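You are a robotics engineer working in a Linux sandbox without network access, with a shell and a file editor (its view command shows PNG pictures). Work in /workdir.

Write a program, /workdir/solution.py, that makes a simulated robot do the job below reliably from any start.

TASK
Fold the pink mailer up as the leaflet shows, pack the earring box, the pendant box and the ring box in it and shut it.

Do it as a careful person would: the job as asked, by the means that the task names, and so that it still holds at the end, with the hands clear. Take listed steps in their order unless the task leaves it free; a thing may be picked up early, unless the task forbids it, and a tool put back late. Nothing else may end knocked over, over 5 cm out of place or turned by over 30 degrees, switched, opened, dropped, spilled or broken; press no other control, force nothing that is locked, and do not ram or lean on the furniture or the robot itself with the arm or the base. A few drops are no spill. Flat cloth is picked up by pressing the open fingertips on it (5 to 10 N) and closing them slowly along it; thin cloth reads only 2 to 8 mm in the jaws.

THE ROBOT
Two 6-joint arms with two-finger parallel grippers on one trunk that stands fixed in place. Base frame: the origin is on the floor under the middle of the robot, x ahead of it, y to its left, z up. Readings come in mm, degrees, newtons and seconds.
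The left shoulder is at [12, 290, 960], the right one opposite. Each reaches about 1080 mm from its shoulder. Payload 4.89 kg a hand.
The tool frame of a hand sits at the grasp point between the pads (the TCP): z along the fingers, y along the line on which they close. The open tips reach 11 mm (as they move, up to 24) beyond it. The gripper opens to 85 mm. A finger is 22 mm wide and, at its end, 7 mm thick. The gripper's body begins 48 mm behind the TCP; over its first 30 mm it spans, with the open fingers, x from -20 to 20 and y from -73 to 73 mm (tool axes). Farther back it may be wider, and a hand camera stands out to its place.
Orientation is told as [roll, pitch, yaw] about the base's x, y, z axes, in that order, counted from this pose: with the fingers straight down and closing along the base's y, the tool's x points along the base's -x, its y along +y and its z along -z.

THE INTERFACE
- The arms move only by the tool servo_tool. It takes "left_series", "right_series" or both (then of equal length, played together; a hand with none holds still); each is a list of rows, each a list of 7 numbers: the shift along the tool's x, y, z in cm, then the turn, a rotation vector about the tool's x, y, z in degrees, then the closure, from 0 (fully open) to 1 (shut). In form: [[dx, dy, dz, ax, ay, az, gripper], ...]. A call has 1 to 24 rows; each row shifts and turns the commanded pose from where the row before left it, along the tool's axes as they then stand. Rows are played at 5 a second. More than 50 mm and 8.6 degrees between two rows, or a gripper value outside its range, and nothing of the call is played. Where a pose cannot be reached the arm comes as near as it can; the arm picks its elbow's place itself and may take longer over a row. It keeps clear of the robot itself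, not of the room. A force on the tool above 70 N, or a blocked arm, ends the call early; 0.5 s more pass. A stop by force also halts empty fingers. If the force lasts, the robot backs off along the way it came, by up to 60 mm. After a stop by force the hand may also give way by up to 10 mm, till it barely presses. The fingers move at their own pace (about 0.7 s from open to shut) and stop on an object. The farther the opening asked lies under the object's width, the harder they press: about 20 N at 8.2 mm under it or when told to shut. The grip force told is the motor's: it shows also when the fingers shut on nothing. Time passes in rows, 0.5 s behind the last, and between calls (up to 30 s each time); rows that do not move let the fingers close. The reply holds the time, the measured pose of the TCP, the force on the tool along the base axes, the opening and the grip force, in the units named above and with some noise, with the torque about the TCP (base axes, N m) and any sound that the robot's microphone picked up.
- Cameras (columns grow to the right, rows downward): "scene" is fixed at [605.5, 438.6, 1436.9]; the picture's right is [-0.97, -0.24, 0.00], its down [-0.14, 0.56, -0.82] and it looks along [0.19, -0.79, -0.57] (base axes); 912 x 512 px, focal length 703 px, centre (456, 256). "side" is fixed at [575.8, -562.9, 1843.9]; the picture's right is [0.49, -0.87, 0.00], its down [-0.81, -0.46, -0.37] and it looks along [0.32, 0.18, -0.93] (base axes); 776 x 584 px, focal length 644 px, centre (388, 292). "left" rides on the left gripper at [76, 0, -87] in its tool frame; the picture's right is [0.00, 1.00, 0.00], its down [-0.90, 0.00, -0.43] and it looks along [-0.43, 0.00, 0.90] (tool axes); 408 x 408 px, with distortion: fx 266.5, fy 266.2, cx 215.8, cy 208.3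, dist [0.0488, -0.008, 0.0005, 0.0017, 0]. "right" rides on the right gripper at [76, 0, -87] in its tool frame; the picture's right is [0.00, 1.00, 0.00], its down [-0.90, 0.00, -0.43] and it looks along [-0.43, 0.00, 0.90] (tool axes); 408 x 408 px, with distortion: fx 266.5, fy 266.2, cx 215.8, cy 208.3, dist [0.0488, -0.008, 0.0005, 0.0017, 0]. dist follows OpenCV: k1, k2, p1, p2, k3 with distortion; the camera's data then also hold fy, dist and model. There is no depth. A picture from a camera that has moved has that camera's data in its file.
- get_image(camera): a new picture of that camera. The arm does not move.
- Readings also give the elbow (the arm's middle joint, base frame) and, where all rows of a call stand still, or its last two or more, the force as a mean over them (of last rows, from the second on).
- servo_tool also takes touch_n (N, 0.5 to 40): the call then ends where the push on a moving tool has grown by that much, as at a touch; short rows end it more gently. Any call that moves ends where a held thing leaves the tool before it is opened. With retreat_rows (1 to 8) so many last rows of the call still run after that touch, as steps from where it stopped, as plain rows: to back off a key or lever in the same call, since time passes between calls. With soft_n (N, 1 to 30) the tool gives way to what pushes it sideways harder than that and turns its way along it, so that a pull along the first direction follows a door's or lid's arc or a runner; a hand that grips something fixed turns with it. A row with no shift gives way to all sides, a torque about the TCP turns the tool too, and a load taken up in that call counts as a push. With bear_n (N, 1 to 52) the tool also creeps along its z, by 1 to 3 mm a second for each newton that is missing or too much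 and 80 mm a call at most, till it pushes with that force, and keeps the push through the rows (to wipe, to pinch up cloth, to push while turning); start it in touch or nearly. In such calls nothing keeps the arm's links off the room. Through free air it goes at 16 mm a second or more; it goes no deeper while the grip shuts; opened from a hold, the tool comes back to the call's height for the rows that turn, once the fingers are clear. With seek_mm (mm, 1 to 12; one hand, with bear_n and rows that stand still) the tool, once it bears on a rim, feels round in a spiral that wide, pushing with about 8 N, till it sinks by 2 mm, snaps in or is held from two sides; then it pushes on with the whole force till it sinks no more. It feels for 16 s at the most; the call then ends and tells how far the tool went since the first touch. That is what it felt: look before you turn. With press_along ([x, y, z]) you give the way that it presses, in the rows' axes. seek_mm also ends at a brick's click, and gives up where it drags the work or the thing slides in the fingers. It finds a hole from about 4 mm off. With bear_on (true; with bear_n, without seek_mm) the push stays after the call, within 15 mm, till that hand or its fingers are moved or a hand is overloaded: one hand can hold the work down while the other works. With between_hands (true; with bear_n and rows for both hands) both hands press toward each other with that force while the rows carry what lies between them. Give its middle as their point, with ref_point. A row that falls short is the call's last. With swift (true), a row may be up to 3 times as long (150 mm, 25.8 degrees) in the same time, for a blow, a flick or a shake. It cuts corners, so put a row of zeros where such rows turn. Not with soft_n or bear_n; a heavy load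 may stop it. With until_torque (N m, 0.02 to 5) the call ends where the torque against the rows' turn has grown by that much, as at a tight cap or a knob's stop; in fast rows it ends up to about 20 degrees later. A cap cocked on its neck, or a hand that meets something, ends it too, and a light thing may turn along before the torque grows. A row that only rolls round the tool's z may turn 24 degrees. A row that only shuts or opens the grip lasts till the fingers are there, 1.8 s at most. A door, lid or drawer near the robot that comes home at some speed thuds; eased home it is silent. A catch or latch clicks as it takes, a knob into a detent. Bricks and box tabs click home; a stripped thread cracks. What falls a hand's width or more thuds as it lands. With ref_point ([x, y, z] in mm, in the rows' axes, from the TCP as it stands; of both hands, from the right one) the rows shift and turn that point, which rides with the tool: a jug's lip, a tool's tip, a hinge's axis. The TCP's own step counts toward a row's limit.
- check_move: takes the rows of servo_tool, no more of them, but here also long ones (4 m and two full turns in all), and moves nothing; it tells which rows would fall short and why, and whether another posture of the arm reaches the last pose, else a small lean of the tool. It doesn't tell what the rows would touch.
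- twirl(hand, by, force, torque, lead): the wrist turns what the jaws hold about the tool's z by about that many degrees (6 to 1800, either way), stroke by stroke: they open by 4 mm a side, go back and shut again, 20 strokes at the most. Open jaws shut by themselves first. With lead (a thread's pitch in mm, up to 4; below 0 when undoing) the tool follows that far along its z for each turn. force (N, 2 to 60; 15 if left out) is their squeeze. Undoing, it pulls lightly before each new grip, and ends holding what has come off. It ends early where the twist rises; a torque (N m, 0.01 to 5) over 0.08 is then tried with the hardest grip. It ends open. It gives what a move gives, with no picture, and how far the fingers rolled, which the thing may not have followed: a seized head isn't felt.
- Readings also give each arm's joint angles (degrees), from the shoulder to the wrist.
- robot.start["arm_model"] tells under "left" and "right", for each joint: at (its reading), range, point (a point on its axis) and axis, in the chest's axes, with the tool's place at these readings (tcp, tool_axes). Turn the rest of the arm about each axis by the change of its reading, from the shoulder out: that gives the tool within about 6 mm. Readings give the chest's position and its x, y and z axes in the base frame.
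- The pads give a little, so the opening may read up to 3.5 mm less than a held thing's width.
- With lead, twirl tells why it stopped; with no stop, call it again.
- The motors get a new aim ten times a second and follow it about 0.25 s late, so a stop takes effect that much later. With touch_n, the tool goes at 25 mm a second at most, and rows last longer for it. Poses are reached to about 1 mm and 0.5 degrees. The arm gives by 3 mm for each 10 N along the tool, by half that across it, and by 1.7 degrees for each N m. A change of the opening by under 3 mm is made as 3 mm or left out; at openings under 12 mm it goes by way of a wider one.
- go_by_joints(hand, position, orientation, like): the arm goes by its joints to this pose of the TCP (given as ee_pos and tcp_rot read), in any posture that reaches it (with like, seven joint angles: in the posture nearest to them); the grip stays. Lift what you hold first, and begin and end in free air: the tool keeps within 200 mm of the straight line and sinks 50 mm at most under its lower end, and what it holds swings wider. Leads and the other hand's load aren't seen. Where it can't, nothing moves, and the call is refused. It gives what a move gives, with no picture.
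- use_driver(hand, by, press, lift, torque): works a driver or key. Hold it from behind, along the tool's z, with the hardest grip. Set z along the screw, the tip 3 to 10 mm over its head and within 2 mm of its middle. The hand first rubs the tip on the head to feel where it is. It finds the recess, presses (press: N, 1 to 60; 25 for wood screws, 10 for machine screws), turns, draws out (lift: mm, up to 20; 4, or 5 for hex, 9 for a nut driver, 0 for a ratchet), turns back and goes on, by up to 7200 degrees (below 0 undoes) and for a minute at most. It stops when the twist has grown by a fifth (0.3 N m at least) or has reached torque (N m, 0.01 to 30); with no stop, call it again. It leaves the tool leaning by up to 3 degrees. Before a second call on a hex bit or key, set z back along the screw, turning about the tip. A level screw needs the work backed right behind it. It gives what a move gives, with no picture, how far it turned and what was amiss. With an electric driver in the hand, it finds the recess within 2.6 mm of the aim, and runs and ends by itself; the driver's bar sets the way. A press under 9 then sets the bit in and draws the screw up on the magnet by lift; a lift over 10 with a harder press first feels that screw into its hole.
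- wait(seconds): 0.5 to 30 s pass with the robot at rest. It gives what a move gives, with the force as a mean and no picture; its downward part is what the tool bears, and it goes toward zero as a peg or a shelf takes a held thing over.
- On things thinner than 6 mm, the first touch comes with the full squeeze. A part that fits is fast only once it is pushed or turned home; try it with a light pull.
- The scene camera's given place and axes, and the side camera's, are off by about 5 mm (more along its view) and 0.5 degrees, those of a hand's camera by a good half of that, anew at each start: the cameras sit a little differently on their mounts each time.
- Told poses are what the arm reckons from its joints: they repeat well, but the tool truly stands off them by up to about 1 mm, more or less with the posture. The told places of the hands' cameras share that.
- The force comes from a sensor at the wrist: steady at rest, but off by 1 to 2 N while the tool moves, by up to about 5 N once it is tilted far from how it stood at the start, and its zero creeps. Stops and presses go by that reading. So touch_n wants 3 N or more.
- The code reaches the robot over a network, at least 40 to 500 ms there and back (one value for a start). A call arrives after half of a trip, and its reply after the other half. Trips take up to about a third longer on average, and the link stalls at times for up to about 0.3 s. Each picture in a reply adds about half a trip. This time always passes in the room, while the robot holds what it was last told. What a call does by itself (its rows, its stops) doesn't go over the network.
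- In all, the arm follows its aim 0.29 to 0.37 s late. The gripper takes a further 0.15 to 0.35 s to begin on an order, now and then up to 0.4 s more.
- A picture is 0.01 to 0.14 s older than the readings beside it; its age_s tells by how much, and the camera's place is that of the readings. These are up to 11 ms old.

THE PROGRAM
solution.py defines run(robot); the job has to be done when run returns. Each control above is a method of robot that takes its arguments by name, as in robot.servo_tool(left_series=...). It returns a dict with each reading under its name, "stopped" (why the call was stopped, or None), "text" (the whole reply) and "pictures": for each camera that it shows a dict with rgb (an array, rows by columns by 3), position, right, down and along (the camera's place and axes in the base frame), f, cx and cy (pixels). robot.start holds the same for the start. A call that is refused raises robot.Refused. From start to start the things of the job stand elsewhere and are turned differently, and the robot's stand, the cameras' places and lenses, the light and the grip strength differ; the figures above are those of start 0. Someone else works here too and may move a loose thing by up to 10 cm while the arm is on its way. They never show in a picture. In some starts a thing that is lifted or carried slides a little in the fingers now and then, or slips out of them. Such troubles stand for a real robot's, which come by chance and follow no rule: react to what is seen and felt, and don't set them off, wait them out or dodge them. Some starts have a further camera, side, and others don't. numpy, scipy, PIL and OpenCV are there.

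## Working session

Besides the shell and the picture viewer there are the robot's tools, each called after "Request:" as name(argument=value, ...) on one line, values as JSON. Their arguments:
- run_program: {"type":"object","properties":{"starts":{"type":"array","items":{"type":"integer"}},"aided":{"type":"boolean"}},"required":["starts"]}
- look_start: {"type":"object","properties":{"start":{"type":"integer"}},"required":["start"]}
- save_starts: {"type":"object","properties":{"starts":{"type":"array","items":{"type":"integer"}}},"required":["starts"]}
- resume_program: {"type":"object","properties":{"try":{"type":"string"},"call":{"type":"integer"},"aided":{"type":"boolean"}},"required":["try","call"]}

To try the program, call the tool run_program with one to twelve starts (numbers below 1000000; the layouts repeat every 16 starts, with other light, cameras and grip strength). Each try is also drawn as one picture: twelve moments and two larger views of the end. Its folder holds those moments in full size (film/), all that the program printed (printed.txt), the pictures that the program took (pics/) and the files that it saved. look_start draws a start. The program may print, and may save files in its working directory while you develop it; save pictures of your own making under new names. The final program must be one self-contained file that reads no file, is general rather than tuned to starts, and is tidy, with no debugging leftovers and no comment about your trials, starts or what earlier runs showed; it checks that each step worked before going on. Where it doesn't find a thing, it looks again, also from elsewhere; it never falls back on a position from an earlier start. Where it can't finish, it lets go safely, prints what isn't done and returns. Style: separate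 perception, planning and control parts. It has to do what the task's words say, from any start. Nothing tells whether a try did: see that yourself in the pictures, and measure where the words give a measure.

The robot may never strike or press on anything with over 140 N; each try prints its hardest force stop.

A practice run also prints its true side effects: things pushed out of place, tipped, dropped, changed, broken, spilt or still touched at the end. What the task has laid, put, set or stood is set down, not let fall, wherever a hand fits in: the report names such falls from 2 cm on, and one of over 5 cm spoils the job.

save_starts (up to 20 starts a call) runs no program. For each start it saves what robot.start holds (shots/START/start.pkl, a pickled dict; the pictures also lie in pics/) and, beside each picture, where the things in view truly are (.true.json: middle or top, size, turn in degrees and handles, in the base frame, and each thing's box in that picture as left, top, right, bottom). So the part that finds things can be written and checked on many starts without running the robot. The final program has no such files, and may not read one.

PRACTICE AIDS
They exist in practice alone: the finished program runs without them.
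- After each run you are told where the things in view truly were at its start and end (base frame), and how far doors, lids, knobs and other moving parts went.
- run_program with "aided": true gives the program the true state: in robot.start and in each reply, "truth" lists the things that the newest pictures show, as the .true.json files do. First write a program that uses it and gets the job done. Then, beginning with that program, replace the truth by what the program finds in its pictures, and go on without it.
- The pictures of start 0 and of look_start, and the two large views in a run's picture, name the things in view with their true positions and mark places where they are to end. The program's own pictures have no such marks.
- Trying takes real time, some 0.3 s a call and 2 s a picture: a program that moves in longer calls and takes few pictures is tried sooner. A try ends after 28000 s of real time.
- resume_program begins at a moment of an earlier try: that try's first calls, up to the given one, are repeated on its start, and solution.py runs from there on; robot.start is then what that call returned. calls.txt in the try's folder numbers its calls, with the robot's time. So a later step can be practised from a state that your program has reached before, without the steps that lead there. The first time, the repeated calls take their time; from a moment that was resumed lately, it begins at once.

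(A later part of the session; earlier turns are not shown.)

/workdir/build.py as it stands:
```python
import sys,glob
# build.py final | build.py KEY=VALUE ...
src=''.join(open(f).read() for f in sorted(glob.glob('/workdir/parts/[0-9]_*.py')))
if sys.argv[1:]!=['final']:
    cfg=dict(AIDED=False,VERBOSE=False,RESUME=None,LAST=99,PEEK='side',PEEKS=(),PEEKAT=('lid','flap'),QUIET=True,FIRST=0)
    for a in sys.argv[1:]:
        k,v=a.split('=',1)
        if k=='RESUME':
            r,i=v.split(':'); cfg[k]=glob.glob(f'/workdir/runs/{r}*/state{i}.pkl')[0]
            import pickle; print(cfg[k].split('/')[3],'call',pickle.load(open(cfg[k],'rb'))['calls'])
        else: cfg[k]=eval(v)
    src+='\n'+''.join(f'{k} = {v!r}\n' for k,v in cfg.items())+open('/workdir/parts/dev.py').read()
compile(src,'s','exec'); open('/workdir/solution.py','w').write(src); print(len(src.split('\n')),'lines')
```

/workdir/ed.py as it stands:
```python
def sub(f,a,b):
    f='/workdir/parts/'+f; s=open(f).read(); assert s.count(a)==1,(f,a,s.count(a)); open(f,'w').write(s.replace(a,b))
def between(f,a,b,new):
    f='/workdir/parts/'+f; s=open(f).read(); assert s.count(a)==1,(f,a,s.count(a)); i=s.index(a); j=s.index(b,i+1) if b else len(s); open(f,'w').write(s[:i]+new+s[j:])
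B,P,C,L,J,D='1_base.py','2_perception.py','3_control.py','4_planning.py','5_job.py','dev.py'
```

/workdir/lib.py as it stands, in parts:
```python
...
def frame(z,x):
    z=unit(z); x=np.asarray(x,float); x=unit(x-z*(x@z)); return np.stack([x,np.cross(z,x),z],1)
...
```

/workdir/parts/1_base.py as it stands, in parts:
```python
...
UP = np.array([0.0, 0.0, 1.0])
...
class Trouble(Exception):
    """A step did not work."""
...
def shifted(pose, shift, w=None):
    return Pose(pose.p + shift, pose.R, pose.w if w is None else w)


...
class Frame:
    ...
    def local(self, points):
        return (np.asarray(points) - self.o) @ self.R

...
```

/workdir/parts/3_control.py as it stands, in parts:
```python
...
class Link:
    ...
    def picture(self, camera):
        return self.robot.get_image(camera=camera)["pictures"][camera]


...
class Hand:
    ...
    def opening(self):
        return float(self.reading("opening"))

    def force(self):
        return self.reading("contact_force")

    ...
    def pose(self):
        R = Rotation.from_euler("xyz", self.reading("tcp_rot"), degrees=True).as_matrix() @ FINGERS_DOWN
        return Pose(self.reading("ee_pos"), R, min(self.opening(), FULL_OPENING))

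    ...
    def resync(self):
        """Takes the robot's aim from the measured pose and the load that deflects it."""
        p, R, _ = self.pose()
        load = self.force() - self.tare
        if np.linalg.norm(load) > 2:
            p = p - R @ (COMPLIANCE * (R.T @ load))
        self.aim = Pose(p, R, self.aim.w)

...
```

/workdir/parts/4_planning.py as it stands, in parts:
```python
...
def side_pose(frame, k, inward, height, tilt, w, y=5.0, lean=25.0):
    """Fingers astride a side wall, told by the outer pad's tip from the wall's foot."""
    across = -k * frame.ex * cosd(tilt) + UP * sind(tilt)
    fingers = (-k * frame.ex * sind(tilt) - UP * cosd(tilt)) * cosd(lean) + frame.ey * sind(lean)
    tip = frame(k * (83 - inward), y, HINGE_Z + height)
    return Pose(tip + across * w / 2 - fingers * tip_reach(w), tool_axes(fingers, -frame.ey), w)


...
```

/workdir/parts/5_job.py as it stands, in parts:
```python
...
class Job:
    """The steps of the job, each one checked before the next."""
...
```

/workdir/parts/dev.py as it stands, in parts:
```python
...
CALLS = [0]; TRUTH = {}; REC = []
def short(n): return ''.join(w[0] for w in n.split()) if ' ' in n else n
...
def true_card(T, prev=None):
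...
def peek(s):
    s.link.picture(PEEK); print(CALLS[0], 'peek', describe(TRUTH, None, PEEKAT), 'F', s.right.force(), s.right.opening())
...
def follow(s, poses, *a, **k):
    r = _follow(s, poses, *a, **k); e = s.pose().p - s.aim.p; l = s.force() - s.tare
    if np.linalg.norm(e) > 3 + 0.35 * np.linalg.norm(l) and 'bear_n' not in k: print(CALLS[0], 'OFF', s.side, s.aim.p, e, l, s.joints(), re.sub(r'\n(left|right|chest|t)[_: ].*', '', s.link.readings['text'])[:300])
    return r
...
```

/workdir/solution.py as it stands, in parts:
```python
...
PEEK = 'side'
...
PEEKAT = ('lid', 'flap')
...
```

Request:
run_program(starts=[1,2], aided=true)

```text
start 1: the program ran to its end; ended at 549 s after 253 calls; force stops 0; side effects: mailer left side is still touched; mailer left inner is still touched; picture: runs/064_start1/film.png
truly, at the start (base frame, mm): pink mailer middle [758.0, -342.0, 741.0], turned -85.0 degrees; earring box middle [636.0, -87.0, 750.0], turned 158.0 degrees; pink mailer inside top [762.0, -341.0, 743.0], turned -85.0 degrees; pendant box middle [651.0, -187.0, 749.0], turned 51.0 degrees; ring box middle [899.0, -168.0, 752.0], turned 45.0 degrees; polish jar middle [705.0, 15.0, 760.0], turned -90.0 degrees; cleaner bottle middle [705.0, -42.0, 773.0], turned -90.0 degrees; wax stick middle [763.0, 15.0, 763.0], turned -90.0 degrees; dusting brush middle [815.0, 15.0, 772.0], turned -90.0 degrees; ear back tin middle [767.0, -42.0, 760.0], turned -90.0 degrees; yellow cloth middle [831.0, 178.0, 756.0], its own corners [[731.0, 209.0, 752.0], [751.0, 140.0, 752.0], [916.0, 164.0, 741.0], [904.0, 260.0, 741.0]], 29% lying open; buffing block middle [843.0, -42.0, 758.0], turned -90.0 degrees; pink mailer front wall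 middle [686.0, -348.0, 741.0], turned to 0.0 degrees (shut 90.0, open 0.0); pink mailer right front ear middle [695.0, -448.0, 741.0], turned to -0.0 degrees (shut 90.0, open 0.0); pink mailer left front ear middle [679.0, -247.0, 741.0], turned to -0.0 degrees (shut 90.0, open 0.0); pink mailer left inner wall middle [745.0, -181.0, 741.0], turned to 0.0 degrees (shut 90.0, open 0.0)
truly, at the end (base frame, mm): pink mailer middle [439.0, 206.0, 941.0], turned -160.0 degrees; earring box middle [821.0, -745.0, 750.0], turned 180.0 degrees; pink mailer inside top [440.0, 202.0, 941.0], turned -160.0 degrees; pendant box middle [651.0, -745.0, 749.0], turned 90.0 degrees; ring box middle [734.0, -744.0, 752.0], turned 0.0 degrees; pink mailer left wall top middle [519.0, 219.0, 988.0], turned to 59.6 degrees (shut 90.0, open 0.0); pink mailer left inner wall middle [514.0, 225.0, 967.0], turned to 119.9 degrees (shut 90.0, open 0.0); pink mailer left outer wall middle [520.0, 228.0, 964.0], turned to 90.5 degrees (shut 90.0, open 0.0); pink mailer left front ear middle [506.0, 255.0, 975.0], turned to 89.9 degrees (shut 90.0, open 0.0); pink mailer left back ear middle [528.0, 197.0, 955.0], turned to 89.9 degrees (shut 90.0, open 0.0); pink mailer left lid wing middle [555.0, 149.0, 1009.0], turned to 0.2 degrees (shut 90.0, open 0.0); pink mailer front wall middle [424.0, 247.0, 980.0], turned to 80.3 degrees (shut 90.0, open 0.0); pink mailer back wall middle [459.0, 152.0, 947.0], turned to 79.2 degrees (shut 90.0, open 0.0); pink mailer lid middle [472.0, 118.0, 1009.0], turned to -0.9 degrees (shut 90.0, open 0.0); pink mailer tuck flap middle [476.0, 108.0, 1066.0], turned to 66.4 degrees (shut 90.0, open 0.0); pink mailer right front ear middle [349.0, 198.0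, 976.0], turned to 70.1 degrees (shut 90.0, open 0.0)
truly, parts that move: pink mailer front wall turns from 90 (shut) to 0 (open) degrees: 0 at the start, 0 to 89 on the way, 80.3 at the end; pink mailer right front ear turns from 90 (shut) to 0 (open) degrees: -0 at the start, -0 to 170.4 on the way, 70.1 at the end; pink mailer left front ear turns from 90 (shut) to 0 (open) degrees: -0 at the start, -0 to 169.8 on the way, 89.9 at the end; pink mailer left inner wall turns from 90 (shut) to 0 (open) degrees: 0 at the start, 0 to 123.6 on the way, 119.9 at the end; pink mailer right outer wall turns from 90 (shut) to 0 (open) degrees: -0 at the start, -20.5 to 86.7 on the way, -20.5 at the end; pink mailer right wall top turns from 90 (shut) to 0 (open) degrees: -0 at the start, -0 to 6.4 on the way, 2.8 at the end; pink mailer right inner wall turns from 90 (shut) to 0 (open) degrees: 0 at the start, 0 to 5.4 on the way, 2.3 at the end; pink mailer right back ear turns from 90 (shut) to 0 (open) degrees: 0 at the start, 0 to 169.5 on the way, 66.2 at the end
70.8 -30. ] t: 266.0
128 card 0.99 [ 800. -346.] 91.0 t0 err [0.  0.9] 0.3 row=41(47)
== 4 creasing the left side call 128 
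130 card 0.99 [ 800. -346.] 91.0 t0 err [0.1 0.8] 0.4 row=41(47)
139 card 0.95 [ 676. -386.] 16.0 t0 err [-0.8  0.7] -0.2 row=41(47)
141 OFF left [ 694.6 -344.2  808.7] [-1.1  1.4 -3.1] [ 0.1  0.5 -0.3] [ 37.6  71.7  38.8 139.1  69.6 -32.4] t: 302.2
146 card 0.97 [ 676. -386.] 16.0 t0 err [-0.6 -0.1] -0.3 row=41(47)
160 OFF left [ 687.4 -313.6  859.2] [ -0.8   1.7 -12.1] [ 0.5  0.2 -0.6] [ 36.2  63.5  49.4 141.8  69.  -33.1] t: 346.9
163 card 0.94 [ 677. -386.] 16.0 t0 err [-0.6  1. ] -0.4 lbe=88(90) lfe=89(91) low=42(44) row=41(47)
== 5 raising the back and front wall call 163 
172 card 0.94 [ 649. -335.] -90.0 t0 err [ 1.  -0.1] 0.3 low=38(44) row=41(47)
179 card 0.86 [ 650. -336.] -90.0 t0 err [-1.  -0.9] 0.0 low=38(44) row=41(47)
184 OFF right [ 656.5 -415.5  776.8] [ 2.6 -2.   6.2] [0.8 0.1 1.7] [-17.7  44.1 130.8 220.9  78.1 -11.7] t: 406.8
185 OFF right [ 630.8 -417.5  841.3] [-0.6  2.  -4.7] [0.5 0.2 1.2] [-19.   31.8 136.5 211.9  76.7 -13.8] t: 407.9
187 OFF left [ 605.2 -289.4  858.5] [-0.3  2.  -9.9] [ 0.4 -0.3 -0.9] [ 42.6  53.   72.2 160.1  85.8  -6. ] t: 413.0
192 card 0.89 [ 647. -336.] -92.0 t0 err [ 0.8 -0.2] 0.4 bw=35(35) row=41(47)
200 card 0.85 [ 648. -336.] -92.0 t0 err [ 1.  -0.5] 0.4 low=38(44) row=40(47)
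205 OFF right [ 637.1 -417.2  777.4] [-1.  -0.2  4.9] [-0.6 -0.8 -1.6] [-10.7  47.1  76.6  85.2  95.9  -6.8] t: 454.8
206 OFF right [ 660.7 -418.1  843.8] [-0.2 -0.6 -4.8] [-0.6 -0.2 -2.2] [-10.6  45.6  69.6  77.6  95.3  -7.1] t: 455.9
208 OFF left [ 668.3 -295.5  859.3] [ -0.6   1.  -11.1] [-0.2  0.1 -0.4] [ 34.2  61.4  51.8 134.7  61.5 129.7] t: 461.9
214 card 0.90 [ 649. -337.] -91.0 t0 err [ 0.3 -0. ] 0.1 fw=43(43) row=40(47)
== 6 rolling the side walls over call 214 
  227 r [ 648.7 -417.6  800.6] F [-0.6  0.2  8.2] o 22.6 stopped in row 4 (right hand): the held thing left the tool; the comma 
243 OFF left [ 520.   220.  1000.3] [-1.8  0.6 -4.4] [ 0.3 -0.8  2.9] [  7.6   2.2 109.9 112.3  89.2 -62.3] t: 532.6
249 card 0.05 [439. 206.] -160.0 t18 bw=79 fw=80 low=90
251 card 0.03 [439. 206.] -160.0 t18 bw=79 fw=80 low=90
253 card 0.71 [439. 206.] -160.0 t18 err [-160.  1020.4] 34.2 bw=79(35) fw=80(44) liw=120(-0) low=90(10) lwt=60(-0) rfe=70(91)
253 TROUBLE the right hand cannot reach [ 894. -765.  990.] ['roll_sides', 'roll_side', '__enter__', 'ears_clamped', 'travel', 'travel', 'follow', 'follow', 'check']

start 2: the program ran to its end; ended at 1000 s after 474 calls; force stops 0; side effects: none; picture: runs/064_start2/film.png
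truly, at the start (base frame, mm): pink mailer middle [711.0, -406.0, 741.0], turned -86.0 degrees; earring box middle [715.0, -109.0, 750.0], turned 173.0 degrees; pink mailer inside top [715.0, -406.0, 743.0], turned -86.0 degrees; pendant box middle [783.0, -200.0, 749.0], turned -167.0 degrees; ring box middle [917.0, -98.0, 752.0], turned 54.0 degrees; pink mailer right front ear middle [647.0, -512.0, 741.0], turned to -0.0 degrees (shut 90.0, open 0.0); polish jar middle [705.0, 15.0, 760.0], turned -90.0 degrees; cleaner bottle middle [705.0, -42.0, 773.0], turned -90.0 degrees; pink mailer front wall middle [638.0, -412.0, 741.0], turned to 0.0 degrees (shut 90.0, open 0.0); wax stick middle [763.0, 15.0, 763.0], turned -90.0 degrees; pink mailer right outer wall middle [719.0, -513.0, 741.0], turned to -0.0 degrees (shut 90.0, open 0.0); pink mailer right wall top middle [721.0, -541.0, 741.0], turned to -0.0 degrees (shut 90.0, open 0.0); pink mailer right inner wall middle [723.0, -567.0, 741.0], turned to 0.0 degrees (shut 90.0, open 0.0); ear back tin middle [767.0, -42.0, 760.0], turned -90.0 degrees; dusting brush middle [815.0, 15.0, 772.0], turned -90.0 degrees; pink mailer left front ear middle [632.0, -311.0, 741.0], turned to -0.0 degrees (shut 90.0, open 0.0)
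truly, at the end (base frame, mm): pink mailer middle [714.0, -344.0, 741.0], turned -91.0 degrees; earring box middle [709.0, -382.0, 753.0], turned 179.0 degrees; pink mailer inside top [718.0, -344.0, 743.0], turned -91.0 degrees; pendant box middle [703.0, -293.0, 752.0], turned -92.0 degrees; ring box middle [701.0, -337.0, 755.0], turned 89.0 degrees; pink mailer tuck flap middle [671.0, -343.0, 841.0], turned to 66.1 degrees (shut 90.0, open 0.0); pink mailer right lid wing middle [713.0, -414.0, 807.0], turned to 95.1 degrees (shut 90.0, open 0.0); pink mailer right wall top middle [712.0, -424.0, 790.0], turned to 89.0 degrees (shut 90.0, open 0.0); pink mailer lid middle [725.0, -344.0, 820.0], turned to 49.2 degrees (shut 90.0, open 0.0); pink mailer right front ear middle [684.0, -423.0, 764.0], turned to 89.4 degrees (shut 90.0, open 0.0); pink mailer right outer wall middle [712.0, -427.0, 766.0], turned to 89.4 degrees (shut 90.0, open 0.0); pink mailer right inner wall middle [712.0, -420.0, 766.0], turned to 90.1 degrees (shut 90.0, open 0.0); pink mailer right back ear middle [740.0, -424.0, 764.0], turned to 89.4 degrees (shut 90.0, open 0.0); pink mailer front wall middle [665.0, -343.0, 765.0], turned to 90.6 degrees (shut 90.0, open 0.0); pink mailer left lid wing middle [716.0, -273.0, 807.0], turned to 95.0 degrees (shut 90.0, open 0.0); pink mailer back wall middle [762.0, -345.0, 766.0], turned to 91.1 degrees (shut 90.0, open 0.0)
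truly, parts that move: pink mailer right front ear turns from 90 (shut) to 0 (open) degrees: -0 at the start, -0 to 169.5 on the way, 89.4 at the end; pink mailer front wall turns from 90 (shut) to 0 (open) degrees: 0 at the start, 0 to 91.2 on the way, 90.6 at the end; pink mailer right outer wall turns from 90 (shut) to 0 (open) degrees: -0 at the start, -0 to 90.5 on the way, 89.4 at the end; pink mailer right wall top turns from 90 (shut) to 0 (open) degrees: -0 at the start, -0 to 98.9 on the way, 89 at the end; pink mailer right inner wall turns from 90 (shut) to 0 (open) degrees: 0 at the start, 0 to 110.2 on the way, 90.1 at the end; pink mailer left front ear turns from 90 (shut) to 0 (open) degrees: -0 at the start, -0 to 170.6 on the way, 89.4 at the end; pink mailer right back ear turns from 90 (shut) to 0 (open) degrees: 0 at the start, 0 to 170.4 on the way, 89.4 at the end; pink mailer right lid wing turns from 90 (shut) to 0 (open) degrees: 0 at the start, -0.9 to 172 on the way, 95.1 at the end
d [-32.  -1.] 1
370 card 0.95 [ 658. -343.] -91.0 t0 err [0.7 1. ] 0.2 flap=65(70) | earr [42.  2.] 0 | pend [-47.  -1.] 1
384 card 0.94 [ 658. -343.] -91.0 t0 err [1.2 1. ] 0.3 flap=65(70) | earr [42.  2.] 0 | pend [-47.  -1.] 1 | ring [-6.  3.] 0
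396 card 0.95 [ 658. -341.] -91.0 t0 err [1.  0.5] 0.3 flap=65(70) | earr [39.  3.] 1 | pend [-45.  -1.] 0 | ring [-6.  3.] 0
== 9 shutting the lid call 396 
400 card 0.86 [ 658. -341.] -91.0 t0 err [0.5 0.7] 0.1 flap=65(70) lid=-1(-2) | earr [39.  3.] 1 | pend [-45.  -1.] 0 | ring [-6.  3.] 0
  407 r [ 642.  -341.7  860.4] F [ 1.3 -0.5  1.9] o 35.8 stopped in row 3 (right hand): the held thing left the tool; the comma 
  413 r [ 622.3 -340.7  832.5] F [ 0.  -1.   2.7] o 37.8 stopped in row 4 (right hand): the held thing left the tool; the comma 
419 OFF right [ 625.3 -341.6  889.1] [-0.9 -0.1 -3.1] [-0.4  0.1 -0.2] [ -5.6  19.1 107.6 126.8  90.2 -94.7] t: 904.8
423 card 0.83 [ 659. -341.] -91.0 t0 err [1.6 1. ] 0.4 flap=52(88) lid=49(50) | earr [42.  1.] 0 | pend [-47.  -3.] 1 | ring [-5.  2.] 1
432 OFF right [ 623.8 -342.3  818.4] [ 3.9 -0.3 12.2] [ 5.  -0.5 24.5] [ -5.8  24.2 111.1 137.   89.9 -95.2] t: 927.6
433 OFF right [ 623.5 -342.2  812.5] [ 2.1 -0.5 10.5] [-1.1 -0.2 21.1] [ -5.8  24.9 111.3 137.4  90.  -95.2] t: 928.8
  435 r [ 624.6 -342.8  886.1] F [ 0.6  0.2 -0.1] o 37.8 stopped in row 2 (right hand): the held thing left the tool; the comma 
440 card 0.87 [ 678. -343.] -91.0 t0 err [1.  1.1] -0.0 flap=66(88) lid=49(50) | earr [40.  1.] 0 | pend [-49.  -7.] 0 | ring [-6. -4.] 0
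449 OFF right [ 642.9 -343.4  818.4] [ 3.1 -0.7  9. ] [ 4.2 -0.8 17.1] [ -5.7  26.4 107.9 135.8  89.9 -94.8] t: 956.8
  452 r [ 642.9 -344.   886.1] F [0.3 0.1 0.3] o 36.5 stopped in row 2 (right hand): the held thing left the tool; the comma 
457 card 0.85 [ 694. -344.] -91.0 t0 err [0.8 0.6] -0.2 flap=66(88) lid=49(50) | earr [41. -2.] 0 | pend [-50.  -8.] -1 | ring [-7. -6.] 0
466 OFF right [ 658.4 -344.1  818.4] [ 4.  -0.1 11.7] [ 4.6 -0.6 25.6] [ -5.7  27.8 105.3 134.9  89.8 -94.5] t: 986.3
467 OFF right [ 658.1 -344.1  812.5] [ 4.6 -0.4 14.3] [ 4.1 -1.4 21.8] [ -5.7  28.1 105.5 135.5  89.8 -94.5] t: 987.5
  469 r [ 658.2 -343.7  885.6] F [ 0.6 -0.3  0.1] o 38.4 stopped in row 2 (right hand): the held thing left the tool; the comma 
474 card 0.86 [ 714. -344.] -91.0 t0 err [1.1 0.3] 0.0 flap=66(88) lid=49(50) | earr [38. -4.] 0 | pend [-51. -12.] -1 | ring [ -7. -13.] 0
474 TROUBLE the lid does not stay shut ['shut_lid']
```

```bash
cd /workdir; cut -c1-190 runs/064_start1/printed.txt | head -24; echo; cut -c1-170 runs/064_start2/printed.txt | grep -v "OFF left" | head -62
```

```text
== 0 finding the things call 0 
19 calib z 740.3 [-1.2  2.8  7.2] [-0.0, 0.14, 0.0] [ 758. -342.] -85.0 t0 err [ 0.1 -0.2] -0.3 
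19 ring 0.91 [ 896.5 -169. ] (array([-2.5, -1. ]), 0.5) 0
== 1 clearing the boxes away call 19 595.0
== 2 creasing the right side call 58 
60 card 0.99 [ 758. -342.] -85.0 t0 err [ 0.  -0.3] -0.4 
  67 r [ 816.8 -299.2  787. ] F [ 0.6  0.  -0.7] o 84.6 stopped in row 1 (right hand): the held thing left the tool; the comma 
70 card 0.99 [ 696. -300.] -167.0 t0 err [ 0.7 -0.1] -0.3 
75 OFF right [ 815.  -295.3  789.9] [-1.7 -0.8 -3. ] [ 0.  -0.1  0. ] [ -0.8  49.   73.4 122.2  90.    2.3] t: 150.9
77 card 0.99 [ 689. -289.] 178.0 t0 err [-0.1  0.3] 0.1 
84 card 1.00 [ 690. -289.] 178.0 t0 err [0.6 0.6] -0.0 
98 OFF left [ 723.4 -226.   859.2] [ -0.5   1.4 -11.4] [-0.1 -0.2 -0.5] [ 30.3  57.7  61.1 147.1  68.5 -34. ] t: 208.2
101 card 0.97 [ 690. -289.] 178.0 t0 err [-0.1  0.8] 0.0 rbe=89(90) rfe=89(91) row=42(47)
== 3 creasing the tuck flap call 101 
103 card 0.97 [ 690. -289.] 178.0 t0 err [-0.   0.8] 0.0 row=42(47)
112 card 0.99 [ 798. -348.] 90.0 t0 err [-0.1  0.3] 0.5 row=41(47)
119 card 0.90 [ 798. -348.] 90.0 t0 err [-0.3 -0.2] 0.4 row=41(47)
125 OFF left [ 670.4 -270.3  859.2] [ -1.3   1.  -10.9] [ 0.4  0.3 -0.6] [ 35.1  56.7  63.4 150.   70.8 -30. ] t: 266.0
128 card 0.99 [ 800. -346.] 91.0 t0 err [0.  0.9] 0.3 row=41(47)
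== 4 creasing the left side call 128 
130 card 0.99 [ 800. -346.] 91.0 t0 err [0.1 0.8] 0.4 row=41(47)
139 card 0.95 [ 676. -386.] 16.0 t0 err [-0.8  0.7] -0.2 row=41(47)
141 OFF left [ 694.6 -344.2  808.7] [-1.1  1.4 -3.1] [ 0.1  0.5 -0.3] [ 37.6  71.7  38.8 139.1  69.6 -32.4] t: 302.2
146 card 0.97 [ 676. -386.] 16.0 t0 err [-0.6 -0.1] -0.3 row=41(47)

== 0 finding the things call 0 
19 calib z 740.5 [-2.1 -0.4  1.1] [-0.2, 0.62, -0.02] [ 711. -406.] -86.0 t0 err [1.4 0.1] 0.5 
== 1 clearing the boxes away call 19 596.0
40 OFF right [ 736.  -745.   770.4] [2.7 0.1 2.5] [0.5 0.  0.3] [ -35.8   48.8   76.3  125.2   90.2 -126.1] t: 84.3
== 2 creasing the right side call 58 
60 card 0.99 [ 711. -406.] -86.0 t0 err [ 1.2 -0.1] 0.5 
  66 r [ 820.1 -296.   787.7] F [ 0.3  0.  -0.2] o 85.1 stopped in row 1 (right hand): the held thing left the tool; the comma 
69 card 0.99 [ 693. -280.] -170.0 t0 err [-0.4  1.2] -0.1 
  74 r [ 814.7 -296.5  786.9] F [ 0.4  0.1 -0.2] o 85.1 stopped in row 1 (right hand): the held thing left the tool; the comma 
77 card 0.99 [ 691. -285.] 179.0 t0 err [0.1 1.3] 0.5 
82 OFF right [ 816.1 -294.1  790.6] [-1.5 -1.3 -3.4] [ 0.2 -0.2 -0.4] [ -0.7  49.2  73.  122.   90.1  -0.7] t: 170.7
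84 card 0.99 [ 690. -291.] 180.0 t0 err [0.  1.2] -0.2 
91 card 0.99 [ 690. -292.] 180.0 t0 err [-0.5  0.5] -0.3 
108 card 0.94 [ 691. -291.] 180.0 t0 err [-0.5  1.4] -0.3 rbe=90(88) rfe=89(91) row=42(46)
== 3 creasing the tuck flap call 108 
110 card 0.95 [ 691. -291.] 180.0 t0 err [-0.4  1.3] -0.3 
119 card 0.99 [ 801. -347.] 90.0 t0 err [-0.9 -0.6] 0.5 row=42(46)
126 card 0.91 [ 802. -347.] 90.0 t0 err [-1.1  0.1] 0.4 row=41(46)
135 card 0.99 [ 804. -343.] 92.0 t0 err [-1.1 -0.2] 0.3 row=41(46)
== 4 creasing the left side call 135 
137 card 0.99 [ 804. -343.] 92.0 t0 err [-1.  -0.2] 0.3 row=41(46)
146 card 0.98 [ 676. -385.] 15.0 t0 err [ 0.  -0.9] 0.5 row=41(46)
153 card 1.00 [ 676. -385.] 15.0 t0 err [ 0.1 -1.2] 0.5 row=41(46)
170 card 0.92 [ 677. -385.] 16.0 t0 err [ 0.4 -0.7] -0.4 lbe=89(91) lfe=90(104) low=42(43) row=41(46)
== 5 raising the back and front wall call 170 
179 card 0.97 [ 651. -335.] -90.0 t0 err [1.5 0.7] -0.0 low=39(43) row=41(46)
186 card 0.88 [ 652. -335.] -90.0 t0 err [0.5 0.2] -0.3 low=39(43) row=41(46)
191 OFF right [ 659.2 -416.   777. ] [ 2.6 -1.9  6.7] [ 0.5 -5.3  0.9] [-17.7  43.8 130.4 219.9  77.7 -11.8] t: 434.1
192 OFF right [ 633.5 -416.9  841.8] [-0.3  0.5 -6. ] [ 0.7 -5.1  0.3] [-18.8  31.8 135.9 211.2  77.  -13.3] t: 435.5
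199 card 0.91 [ 650. -336.] -92.0 t0 err [1.4 0.4] 0.4 bw=36(36) flap=66(70) row=41(46)
207 card 0.89 [ 650. -337.] -92.0 t0 err [-0.7  0.9] 0.2 low=39(43) row=41(46)
221 card 0.91 [ 652. -336.] -91.0 t0 err [ 1.2 -0.6] -0.5 flap=65(70) fw=43(44) row=41(46)
== 6 rolling the side walls over call 221 
  237 l [ 648.5 -267.3  783.7] F [ 0.6 -1.   0.4] o 26.2 stopped in row 24 (left hand): the held thing left the tool; the comma 
  244 l [ 655.2 -261.7  816.2] F [-2.4 -0.5 13.2] o 0.0  click
heard: click
253 card 0.82 [ 657. -342.] -91.0 t0 err [0.3 1. ] 0.2 bw=87(86) flap=65(70) fw=88(88) rfe=85(91) row=41(46)
  262 r [ 651.9 -414.1  774.7] F [-0.2 -1.9  1. ] o 27.5 stopped in row 1 (right hand): the held thing left the tool; the comma 
  269 r [ 659.  -417.8  815.4] F [ 1.1  2.3 13.7] o 0.0  click
280 card 0.87 [ 657. -342.] -91.0 t0 err [1.3 0.7] 0.1 bw=89(89) flap=65(70) fw=89(88) row=89(88)
== 7 folding the wings call 280 
301 card 0.84 [ 657. -343.] -91.0 t0 err [1.  1.3] 0.2 flap=65(70) rw=95(95)
320 card 0.87 [ 657. -343.] -91.0 t0 err [0.5 1. ] 0.1 flap=65(70) lw=95(96)
== 8 packing the boxes call 320 
322 card 0.95 [ 657. -343.] -91.0 t0 err [0.9 1.3] 0.3 flap=65(70)
340 card 0.97 [ 657. -343.] -91.0 t0 err [0.9 1.4] 0.3 flap=65(70) | earr [11.  2.] 0
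347 card 0.95 [ 657. -343.] -91.0 t0 err [0.9 1.9] 0.2 flap=65(70) | earr [42.  3.] 1
363 card 0.94 [ 658. -343.] -91.0 t0 err [1.1 0.9] 0.2 flap=65(70) | earr [42.  2.] 0 | pend [-32.  -1.] 1
370 card 0.95 [ 658. -343.] -91.0 t0 err [0.7 1. ] 0.2 flap=65(70) | earr [42.  2.] 0 | pend [-47.  -1.] 1
384 card 0.94 [ 658. -343.] -91.0 t0 err [1.2 1. ] 0.3 flap=65(70) | earr [42.  2.] 0 | pend [-47.  -1.] 1 | ring [-6.  3.] 0
396 card 0.95 [ 658. -341.] -91.0 t0 err [1.  0.5] 0.3 flap=65(70) | earr [39.  3.] 1 | pend [-45.  -1.] 0 | ring [-6.  3.] 0
== 9 shutting the lid call 396 
400 card 0.86 [ 658. -341.] -91.0 t0 err [0.5 0.7] 0.1 flap=65(70) lid=-1(-2) | earr [39.  3.] 1 | pend [-45.  -1.] 0 | ring [-6.  3.] 0
  407 r [ 642.  -341.7  860.4] F [ 1.3 -0.5  1.9] o 35.8 stopped in row 3 (right hand): the held thing left the tool; the comma 
  413 r [ 622.3 -340.7  832.5] F [ 0.  -1.   2.7] o 37.8 stopped in row 4 (right hand): the held thing left the tool; the comma 
419 OFF right [ 625.3 -341.6  889.1] [-0.9 -0.1 -3.1] [-0.4  0.1 -0.2] [ -5.6  19.1 107.6 126.8  90.2 -94.7] t: 904.8
423 card 0.83 [ 659. -341.] -91.0 t0 err [1.6 1. ] 0.4 flap=52(88) lid=49(50) | earr [42.  1.] 0 | pend [-47.  -3.] 1 | ring [-5.  2.] 1
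432 OFF right [ 623.8 -342.3  818.4] [ 3.9 -0.3 12.2] [ 5.  -0.5 24.5] [ -5.8  24.2 111.1 137.   89.9 -95.2] t: 927.6
433 OFF right [ 623.5 -342.2  812.5] [ 2.1 -0.5 10.5] [-1.1 -0.2 21.1] [ -5.8  24.9 111.3 137.4  90.  -95.2] t: 928.8
  435 r [ 624.6 -342.8  886.1] F [ 0.6  0.2 -0.1] o 37.8 stopped in row 2 (right hand): the held thing left the tool; the comma 
440 card 0.87 [ 678. -343.] -91.0 t0 err [1.  1.1] -0.0 flap=66(88) lid=49(50) | earr [40.  1.] 0 | pend [-49.  -7.] 0 | ring [-6. -4.] 0
449 OFF right [ 642.9 -343.4  818.4] [ 3.1 -0.7  9. ] [ 4.2 -0.8 17.1] [ -5.7  26.4 107.9 135.8  89.9 -94.8] t: 956.8
```

View /workdir/runs/064_start1/film.png

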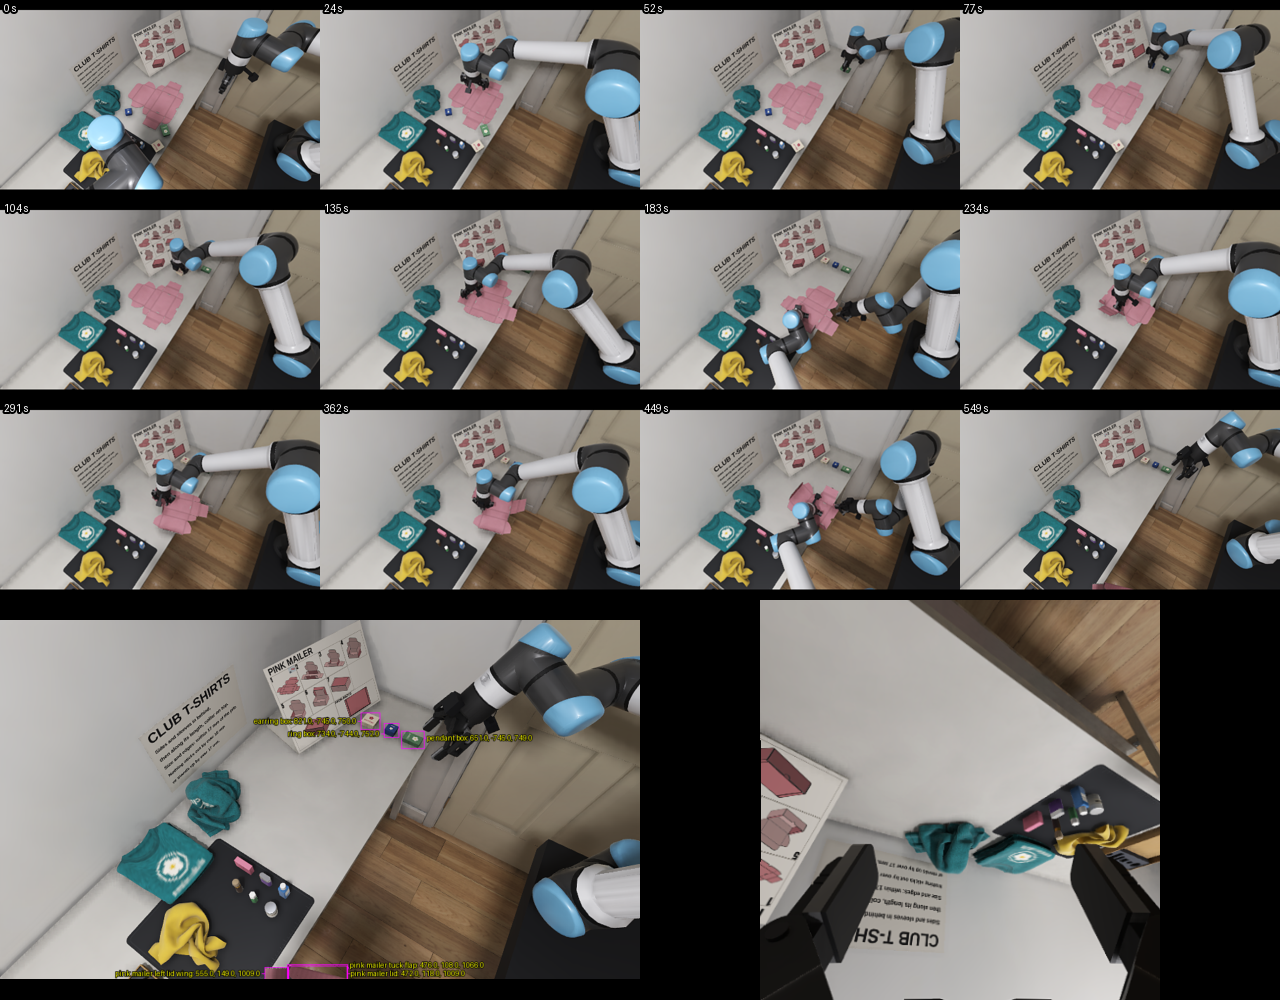

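```bash
cd /workdir; ls shots/1/pics shots/2/pics | tr '\n' ' '; python3 - <<'E'
from ed import *
between(D,'def peek(s):','Job.peek','''def peek(s):
    s.link.picture(PEEK); m = TRUTH.get('pink mailer'); c = m and true_card(TRUTH)
    print(CALLS[0], 'pk', m and (*m['centre'], m['yaw'], m['tilt']), m and ' '.join(f'{short(k)}={c.angles[k]:.0f}' for k in PEEKAT if k in c.angles),
          *[f'| {h.side[0]} {s.card.frame.local(h.pose().p)} F{h.force() - h.tare} o{h.opening()}' for h in (s.left, s.right) if np.linalg.norm(h.pose().p - s.card.frame.o) < 220])
    if CALLS[0] > STOP: raise Trouble('stop')
''')
E
sed -i 's/FIRST=0)/FIRST=0,STOP=9999)/' build.py
python3 build.py RESUME=064_start1:6 LAST=6 "PEEK='scene'" "PEEKS=[('Hand','follow')]" "PEEKAT=('back wall','front wall','left outer wall','left wall top','left inner wall','left back ear','left front ear')" STOP=262
```

```text
shots/1/pics: 000_left.json 000_left.png 000_left.true.json 000_right.json 000_right.png 000_right.true.json 000_scene.json 000_scene.png 000_scene.true.json 000_side.json 000_side.png 000_side.true.json  shots/2/pics: 000_left.json 000_left.png 000_left.true.json 000_right.json 000_right.png 000_right.true.json 000_scene.json 000_scene.png 000_scene.true.json 000_side.json 000_side.png 000_side.true.json 064_start1 call 214
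1831 lines
```

Request:
resume_program(try="064_start1", call=214, aided=true)

```text
start 1: the program ran to its end; ended at 527 s after 49 calls; force stops 0; side effects: mailer right front ear is still touched; mailer right back ear is still touched; mailer lid is still touched; mailer right dust is still touched; picture: runs/065_start1/film.png
truly, at the start (base frame, mm): pink mailer middle [758.0, -342.0, 741.0], turned -85.0 degrees; earring box middle [636.0, -87.0, 750.0], turned 158.0 degrees; pink mailer inside top [762.0, -341.0, 743.0], turned -85.0 degrees; pendant box middle [651.0, -187.0, 749.0], turned 51.0 degrees; ring box middle [899.0, -168.0, 752.0], turned 45.0 degrees; polish jar middle [705.0, 15.0, 760.0], turned -90.0 degrees; cleaner bottle middle [705.0, -42.0, 773.0], turned -90.0 degrees; wax stick middle [763.0, 15.0, 763.0], turned -90.0 degrees; dusting brush middle [815.0, 15.0, 772.0], turned -90.0 degrees; ear back tin middle [767.0, -42.0, 760.0], turned -90.0 degrees; yellow cloth middle [831.0, 178.0, 756.0], its own corners [[731.0, 209.0, 752.0], [751.0, 140.0, 752.0], [916.0, 164.0, 741.0], [904.0, 260.0, 741.0]], 29% lying open; buffing block middle [843.0, -42.0, 758.0], turned -90.0 degrees; pink mailer front wall middle [686.0, -348.0, 741.0], turned to 0.0 degrees (shut 90.0, open 0.0); pink mailer right front ear middle [695.0, -448.0, 741.0], turned to -0.0 degrees (shut 90.0, open 0.0); pink mailer left front ear middle [679.0, -247.0, 741.0], turned to -0.0 degrees (shut 90.0, open 0.0); pink mailer left inner wall middle [745.0, -181.0, 741.0], turned to 0.0 degrees (shut 90.0, open 0.0)
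truly, at the end (base frame, mm): pink mailer middle [650.0, -338.0, 741.0], turned -91.0 degrees; earring box middle [821.0, -745.0, 750.0], turned 180.0 degrees; pink mailer inside top [654.0, -338.0, 743.0], turned -91.0 degrees; pendant box middle [651.0, -745.0, 749.0], turned 90.0 degrees; ring box middle [734.0, -744.0, 752.0], turned 0.0 degrees; pink mailer right front ear middle [620.0, -417.0, 764.0], turned to 89.8 degrees (shut 90.0, open 0.0); pink mailer right back ear middle [678.0, -418.0, 765.0], turned to 90.4 degrees (shut 90.0, open 0.0); pink mailer right outer wall middle [648.0, -440.0, 757.0], turned to 40.4 degrees (shut 90.0, open 0.0); pink mailer right wall top middle [648.0, -460.0, 775.0], turned to 1.1 degrees (shut 90.0, open 0.0); pink mailer right inner wall middle [647.0, -480.0, 793.0], turned to 1.1 degrees (shut 90.0, open 0.0); pink mailer right lid wing middle [708.0, -428.0, 837.0], turned to -0.5 degrees (shut 90.0, open 0.0); pink mailer front wall middle [601.0, -337.0, 765.0], turned to 90.1 degrees (shut 90.0, open 0.0); pink mailer back wall middle [700.0, -339.0, 766.0], turned to 86.8 degrees (shut 90.0, open 0.0); pink mailer lid middle [710.0, -339.0, 836.0], turned to -6.7 degrees (shut 90.0, open 0.0); pink mailer tuck flap middle [700.0, -339.0, 894.0], turned to 66.5 degrees (shut 90.0, open 0.0); pink mailer left inner wall middle [651.0, -262.0, 766.0], turned to 88.7 degrees (shut 90.0, open 0.0)
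truly, parts that move: pink mailer front wall turns from 90 (shut) to 0 (open) degrees: 0 at the start, 0 to 90.1 on the way, 90.1 at the end; pink mailer right front ear turns from 90 (shut) to 0 (open) degrees: -0 at the start, -0 to 170.4 on the way, 89.8 at the end; pink mailer left front ear turns from 90 (shut) to 0 (open) degrees: -0 at the start, -0 to 169.8 on the way, 89.4 at the end; pink mailer left inner wall turns from 90 (shut) to 0 (open) degrees: 0 at the start, 0 to 109.2 on the way, 88.7 at the end; pink mailer right outer wall turns from 90 (shut) to 0 (open) degrees: -0 at the start, -0.1 to 86.7 on the way, 40.4 at the end; pink mailer right wall top turns from 90 (shut) to 0 (open) degrees: -0 at the start, -0 to 6.4 on the way, 1.1 at the end; pink mailer right inner wall turns from 90 (shut) to 0 (open) degrees: 0 at the start, 0 to 5.4 on the way, 1.1 at the end; pink mailer right back ear turns from 90 (shut) to 0 (open) degrees: 0 at the start, 0 to 169.5 on the way, 90.4 at the end
2 -0.3 11.4] o23.0
238 pk (649.0, -337.0, 741.0, -91.0, 0) bw=85 fw=88 lfe=89 | r [79.9  0.7 57.9] F[ 0.4  0.  12.1] o24.2
240 pk (649.0, -337.0, 741.0, -91.0, 0) bw=86 fw=89 liw=1 | r [79.8  0.5 57.4] F[ 0.3 -0.7 10.6] o24.2
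242 pk (649.0, -337.0, 742.0, -91.0, 0) bw=86 fw=89 low=40 lwt=1 liw=1 | l [-187.2   -4.5   45.8] F[-0.2  0.2  0.2] o40.2 | r [80.2  0.9 57.2] F[ 1.4  0.8 10.3] o24.2
245 pk (649.0, -338.0, 741.0, -91.0, 0) bw=86 fw=89 low=90 lwt=99 liw=58 lbe=90 lfe=90 | l [-71.4  -5.   35.5] F[-1.1 -2.   3.5] o27.7 | r [79.9  0.4 56.8] F[-0.2 -0.5  9.4] o24.2
247 pk (650.0, -334.0, 742.0, -91.0, 0) bw=85 fw=89 low=90 lwt=78 liw=89 lbe=89 lfe=89 | l [-78.8  -4.7  36.4] F[0.  1.3 2.3] o18.7 | r [79.8  0.5 56.9] F[0.5 0.8 8.6] o24.6
249 pk (649.0, -336.0, 742.0, -91.0, 0) bw=85 fw=89 low=90 lwt=71 liw=109 lbe=90 lfe=90 | l [-80.5  -5.   37.6] F[-1.4  2.7 -0.1] o9.4 | r [80.3  0.6 56.9] F[ 0.9 -0.8  8.9] o24.6
251 pk (649.0, -336.0, 741.0, -91.0, 0) bw=85 fw=89 low=90 lwt=71 liw=109 lbe=90 lfe=90 | l [-80.8  -4.8  36.7] F[0.1 1.4 6. ] o9.4 | r [79.9  0.5 56.9] F[ 1.  -0.1  8.3] o24.6
253 pk (650.0, -338.0, 741.0, -91.0, 0) bw=85 fw=89 low=90 lwt=76 liw=103 lbe=89 lfe=89 | l [-79.   -4.4  82.4] F[-0.4  0.   0. ] o26.5 | r [80.   0.5 56.8] F[ 0.7 -0.6  8.3] o24.6
255 pk (650.0, -338.0, 741.0, -91.0, 0) bw=85 fw=89 low=90 lwt=76 liw=102 lbe=89 lfe=89 | l [-77.3   1.9  85.9] F[-0.6  0.   0.3] o0.0 | r [80.   0.6 56.8] F[ 0.3 -0.5  8.8] o24.6
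  256 l [ 652.2 -260.4  816.9] F [-1.3  1.5 13.1] o 0.0  click
256 OFF left [ 652.1 -260.3  808. ] [ 0.1 -0.1  8.9] [-1.9  0.5 13.4] [ 44.   62.   49.2 126.5 103.3  41.3] t: 521.0
heard: click
257 pk (650.0, -338.0, 741.0, -91.0, 0) bw=86 fw=89 low=90 lwt=90 liw=89 lbe=90 lfe=90 | l [-76.9   2.   76.6] F[-1.9  0.5 13.4] o0.0 | r [79.9  0.2 56.3] F[-0.6 -0.4  7.9] o24.2
258 OFF left [ 653.2 -260.5  833. ] [-0.9  1.3 -4.8] [-0.1 -0.4 -0.1] [ 43.9  61.2  48.9 125.1 103.3  41.3] t: 522.1
259 pk (650.0, -338.0, 741.0, -91.0, 0) bw=87 fw=90 low=89 lwt=90 liw=89 lbe=89 lfe=89 | l [-78.1   2.1  87.9] F[-0.1 -0.4 -0.1] o0.0 | r [79.9  0.4 56.1] F[-0.4 -0.6  7. ] o24.2
261 pk (650.0, -338.0, 741.0, -91.0, 0) bw=87 fw=90 lwt=90 | l [-117.5  -28.5  147.9] F[-0.1  0.2 -0.3] o0.0 | r [79.9  0.4 55.9] F[-0.1 -1.3  6.4] o24.2
263 pk (650.0, -338.0, 741.0, -91.0, 0) bw=87 fw=90 liw=89 | r [79.8  0.2 55.5] F[-0.6 -0.4  6.8] o24.2
263 TROUBLE stop ['roll_sides', 'roll_side', '__exit__', 'ears_clamped', 'park_left', 'travel', 'g', 'peek']
```

```bash
cd /workdir; ls parts; sed -n '/^22[0-9] /,/^245 /p' runs/064_start1/calls.txt | cut -c1-120 | tr '\n' ';'; echo; head -22 runs/065_start1/printed.txt | cut -c1-170
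```

```text
1_base.py
2_perception.py
3_control.py
4_planning.py
5_job.py
dev.py
220 486.7 s servo_tool;221 489.0 s servo_tool;222 490.7 s servo_tool;223 492.6 s servo_tool;224 493.9 s servo_tool;225 495.2 s servo_tool;226 496.7 s servo_tool;227 499.0 s servo_tool;228 499.9 s servo_tool;229 501.4 s servo_tool;230 502.9 s servo_tool;231 507.1 s servo_tool;232 509.4 s servo_tool;233 514.9 s servo_tool;234 515.9 s servo_tool;235 517.2 s servo_tool;236 518.7 s servo_tool;237 520.4 s servo_tool;238 522.0 s servo_tool;239 524.1 s servo_tool;240 526.2 s servo_tool;241 527.2 s servo_tool;242 529.0 s servo_tool;243 532.6 s servo_tool;244 533.5 s servo_tool;245 535.0 s servo_tool;
== 6 rolling the side walls over call 214 
216 pk (649.0, -337.0, 741.0, -91.0, 0) bw=35 fw=43 lfe=89 | r [81.4  2.5 93.7] F[ 0.  -0.5 -1. ] o85.0
218 pk (649.0, -337.0, 741.0, -91.0, 0) bw=35 fw=43 lbe=88 lfe=89 | r [80.5  2.9 70.1] F[0.  0.  0.4] o85.0
220 pk (649.0, -337.0, 742.0, -91.0, 0) bw=35 fw=43 lbe=88 lfe=89 | r [80.6  3.6 65.9] F[ 0.  -0.2  1.1] o85.0
222 pk (649.0, -337.0, 742.0, -91.0, 0) bw=44 fw=48 lbe=88 lfe=89 | r [80.3  1.6 63.5] F[ 0.2 -0.8  5.9] o85.0
224 pk (649.0, -337.0, 741.0, -91.0, 0) bw=53 fw=55 lfe=89 | r [80.4  0.5 66.4] F[ 0. -1.  7.] o69.8
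226 pk (649.0, -337.0, 741.0, -91.0, 0) bw=56 fw=58 lfe=89 | r [80.2  0.2 69.9] F[0.1 0.1 8. ] o58.5
228 pk (649.0, -337.0, 742.0, -91.0, 0) bw=64 fw=66 lfe=89 | r [80.4  0.2 69.8] F[-0.3  0.3  7.7] o42.1
230 pk (649.0, -337.0, 742.0, -91.0, 0) bw=71 fw=73 lfe=89 | r [79.9  0.4 67.6] F[-1.2 -0.1  8.4] o29.6
232 pk (649.0, -337.0, 742.0, -91.0, 0) bw=74 fw=76 lfe=89 | r [80.3  0.4 65.7] F[ 0.1  0.2 10. ] o24.6
234 pk (649.0, -337.0, 741.0, -91.0, 0) bw=80 fw=83 lfe=89 | r [79.9  0.8 62. ] F[ 0.7  0.1 10.3] o22.2
236 pk (649.0, -337.0, 741.0, -91.0, 0) bw=84 fw=86 lfe=89 | r [79.7  0.7 59.4] F[ 0.2 -0.3 11.4] o23.0
238 pk (649.0, -337.0, 741.0, -91.0, 0) bw=85 fw=88 lfe=89 | r [79.9  0.7 57.9] F[ 0.4  0.  12.1] o24.2
240 pk (649.0, -337.0, 741.0, -91.0, 0) bw=86 fw=89 liw=1 | r [79.8  0.5 57.4] F[ 0.3 -0.7 10.6] o24.2
242 pk (649.0, -337.0, 742.0, -91.0, 0) bw=86 fw=89 low=40 lwt=1 liw=1 | l [-187.2   -4.5   45.8] F[-0.2  0.2  0.2] o40.2 | r [80.2  0.9 57.2] F[ 1.4  0.8 10.3] o24.2
245 pk (649.0, -338.0, 741.0, -91.0, 0) bw=86 fw=89 low=90 lwt=99 liw=58 lbe=90 lfe=90 | l [-71.4  -5.   35.5] F[-1.1 -2.   3.5] o27.7 | r [79.9  0.4 56.8] F[-0.2 -0.5  9
247 pk (650.0, -334.0, 742.0, -91.0, 0) bw=85 fw=89 low=90 lwt=78 liw=89 lbe=89 lfe=89 | l [-78.8  -4.7  36.4] F[0.  1.3 2.3] o18.7 | r [79.8  0.5 56.9] F[0.5 0.8 8.6] o2
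249 pk (649.0, -336.0, 742.0, -91.0, 0) bw=85 fw=89 low=90 lwt=71 liw=109 lbe=90 lfe=90 | l [-80.5  -5.   37.6] F[-1.4  2.7 -0.1] o9.4 | r [80.3  0.6 56.9] F[ 0.9 -0.8  8
251 pk (649.0, -336.0, 741.0, -91.0, 0) bw=85 fw=89 low=90 lwt=71 liw=109 lbe=90 lfe=90 | l [-80.8  -4.8  36.7] F[0.1 1.4 6. ] o9.4 | r [79.9  0.5 56.9] F[ 1.  -0.1  8.3]
253 pk (650.0, -338.0, 741.0, -91.0, 0) bw=85 fw=89 low=90 lwt=76 liw=103 lbe=89 lfe=89 | l [-79.   -4.4  82.4] F[-0.4  0.   0. ] o26.5 | r [80.   0.5 56.8] F[ 0.7 -0.6  
255 pk (650.0, -338.0, 741.0, -91.0, 0) bw=85 fw=89 low=90 lwt=76 liw=102 lbe=89 lfe=89 | l [-77.3   1.9  85.9] F[-0.6  0.   0.3] o0.0 | r [80.   0.6 56.8] F[ 0.3 -0.5  8
  256 l [ 652.2 -260.4  816.9] F [-1.3  1.5 13.1] o 0.0  click
```

```bash
cd /workdir; cat > parts/6_exp.py <<'E'

def _exp(self):
    hand, frame, k = self.left, self.card.frame, -1
    self.right.resync(); hand.aim = shifted(side_pose(frame, k, -1.5, 14.5, 0, 9.7)._replace(w=0), -5 * UP)
    self.peek(); self.link.picture("left")
    hand.follow([side_pose(frame, k, -3, 14, 0, 20)] * 2); self.peek(); self.link.picture("left")
    hand.follow([side_pose(frame, k, -8, 60, 0, 26)]); self.peek(); self.link.picture("left")
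Job.roll_sides = _exp
E
python3 build.py RESUME=064_start1:6 LAST=6 "PEEK='scene'" "PEEKAT=('back wall','front wall','left outer wall','left wall top','left inner wall','left back ear','left front ear')"
```

```text
064_start1 call 214
1839 lines
```

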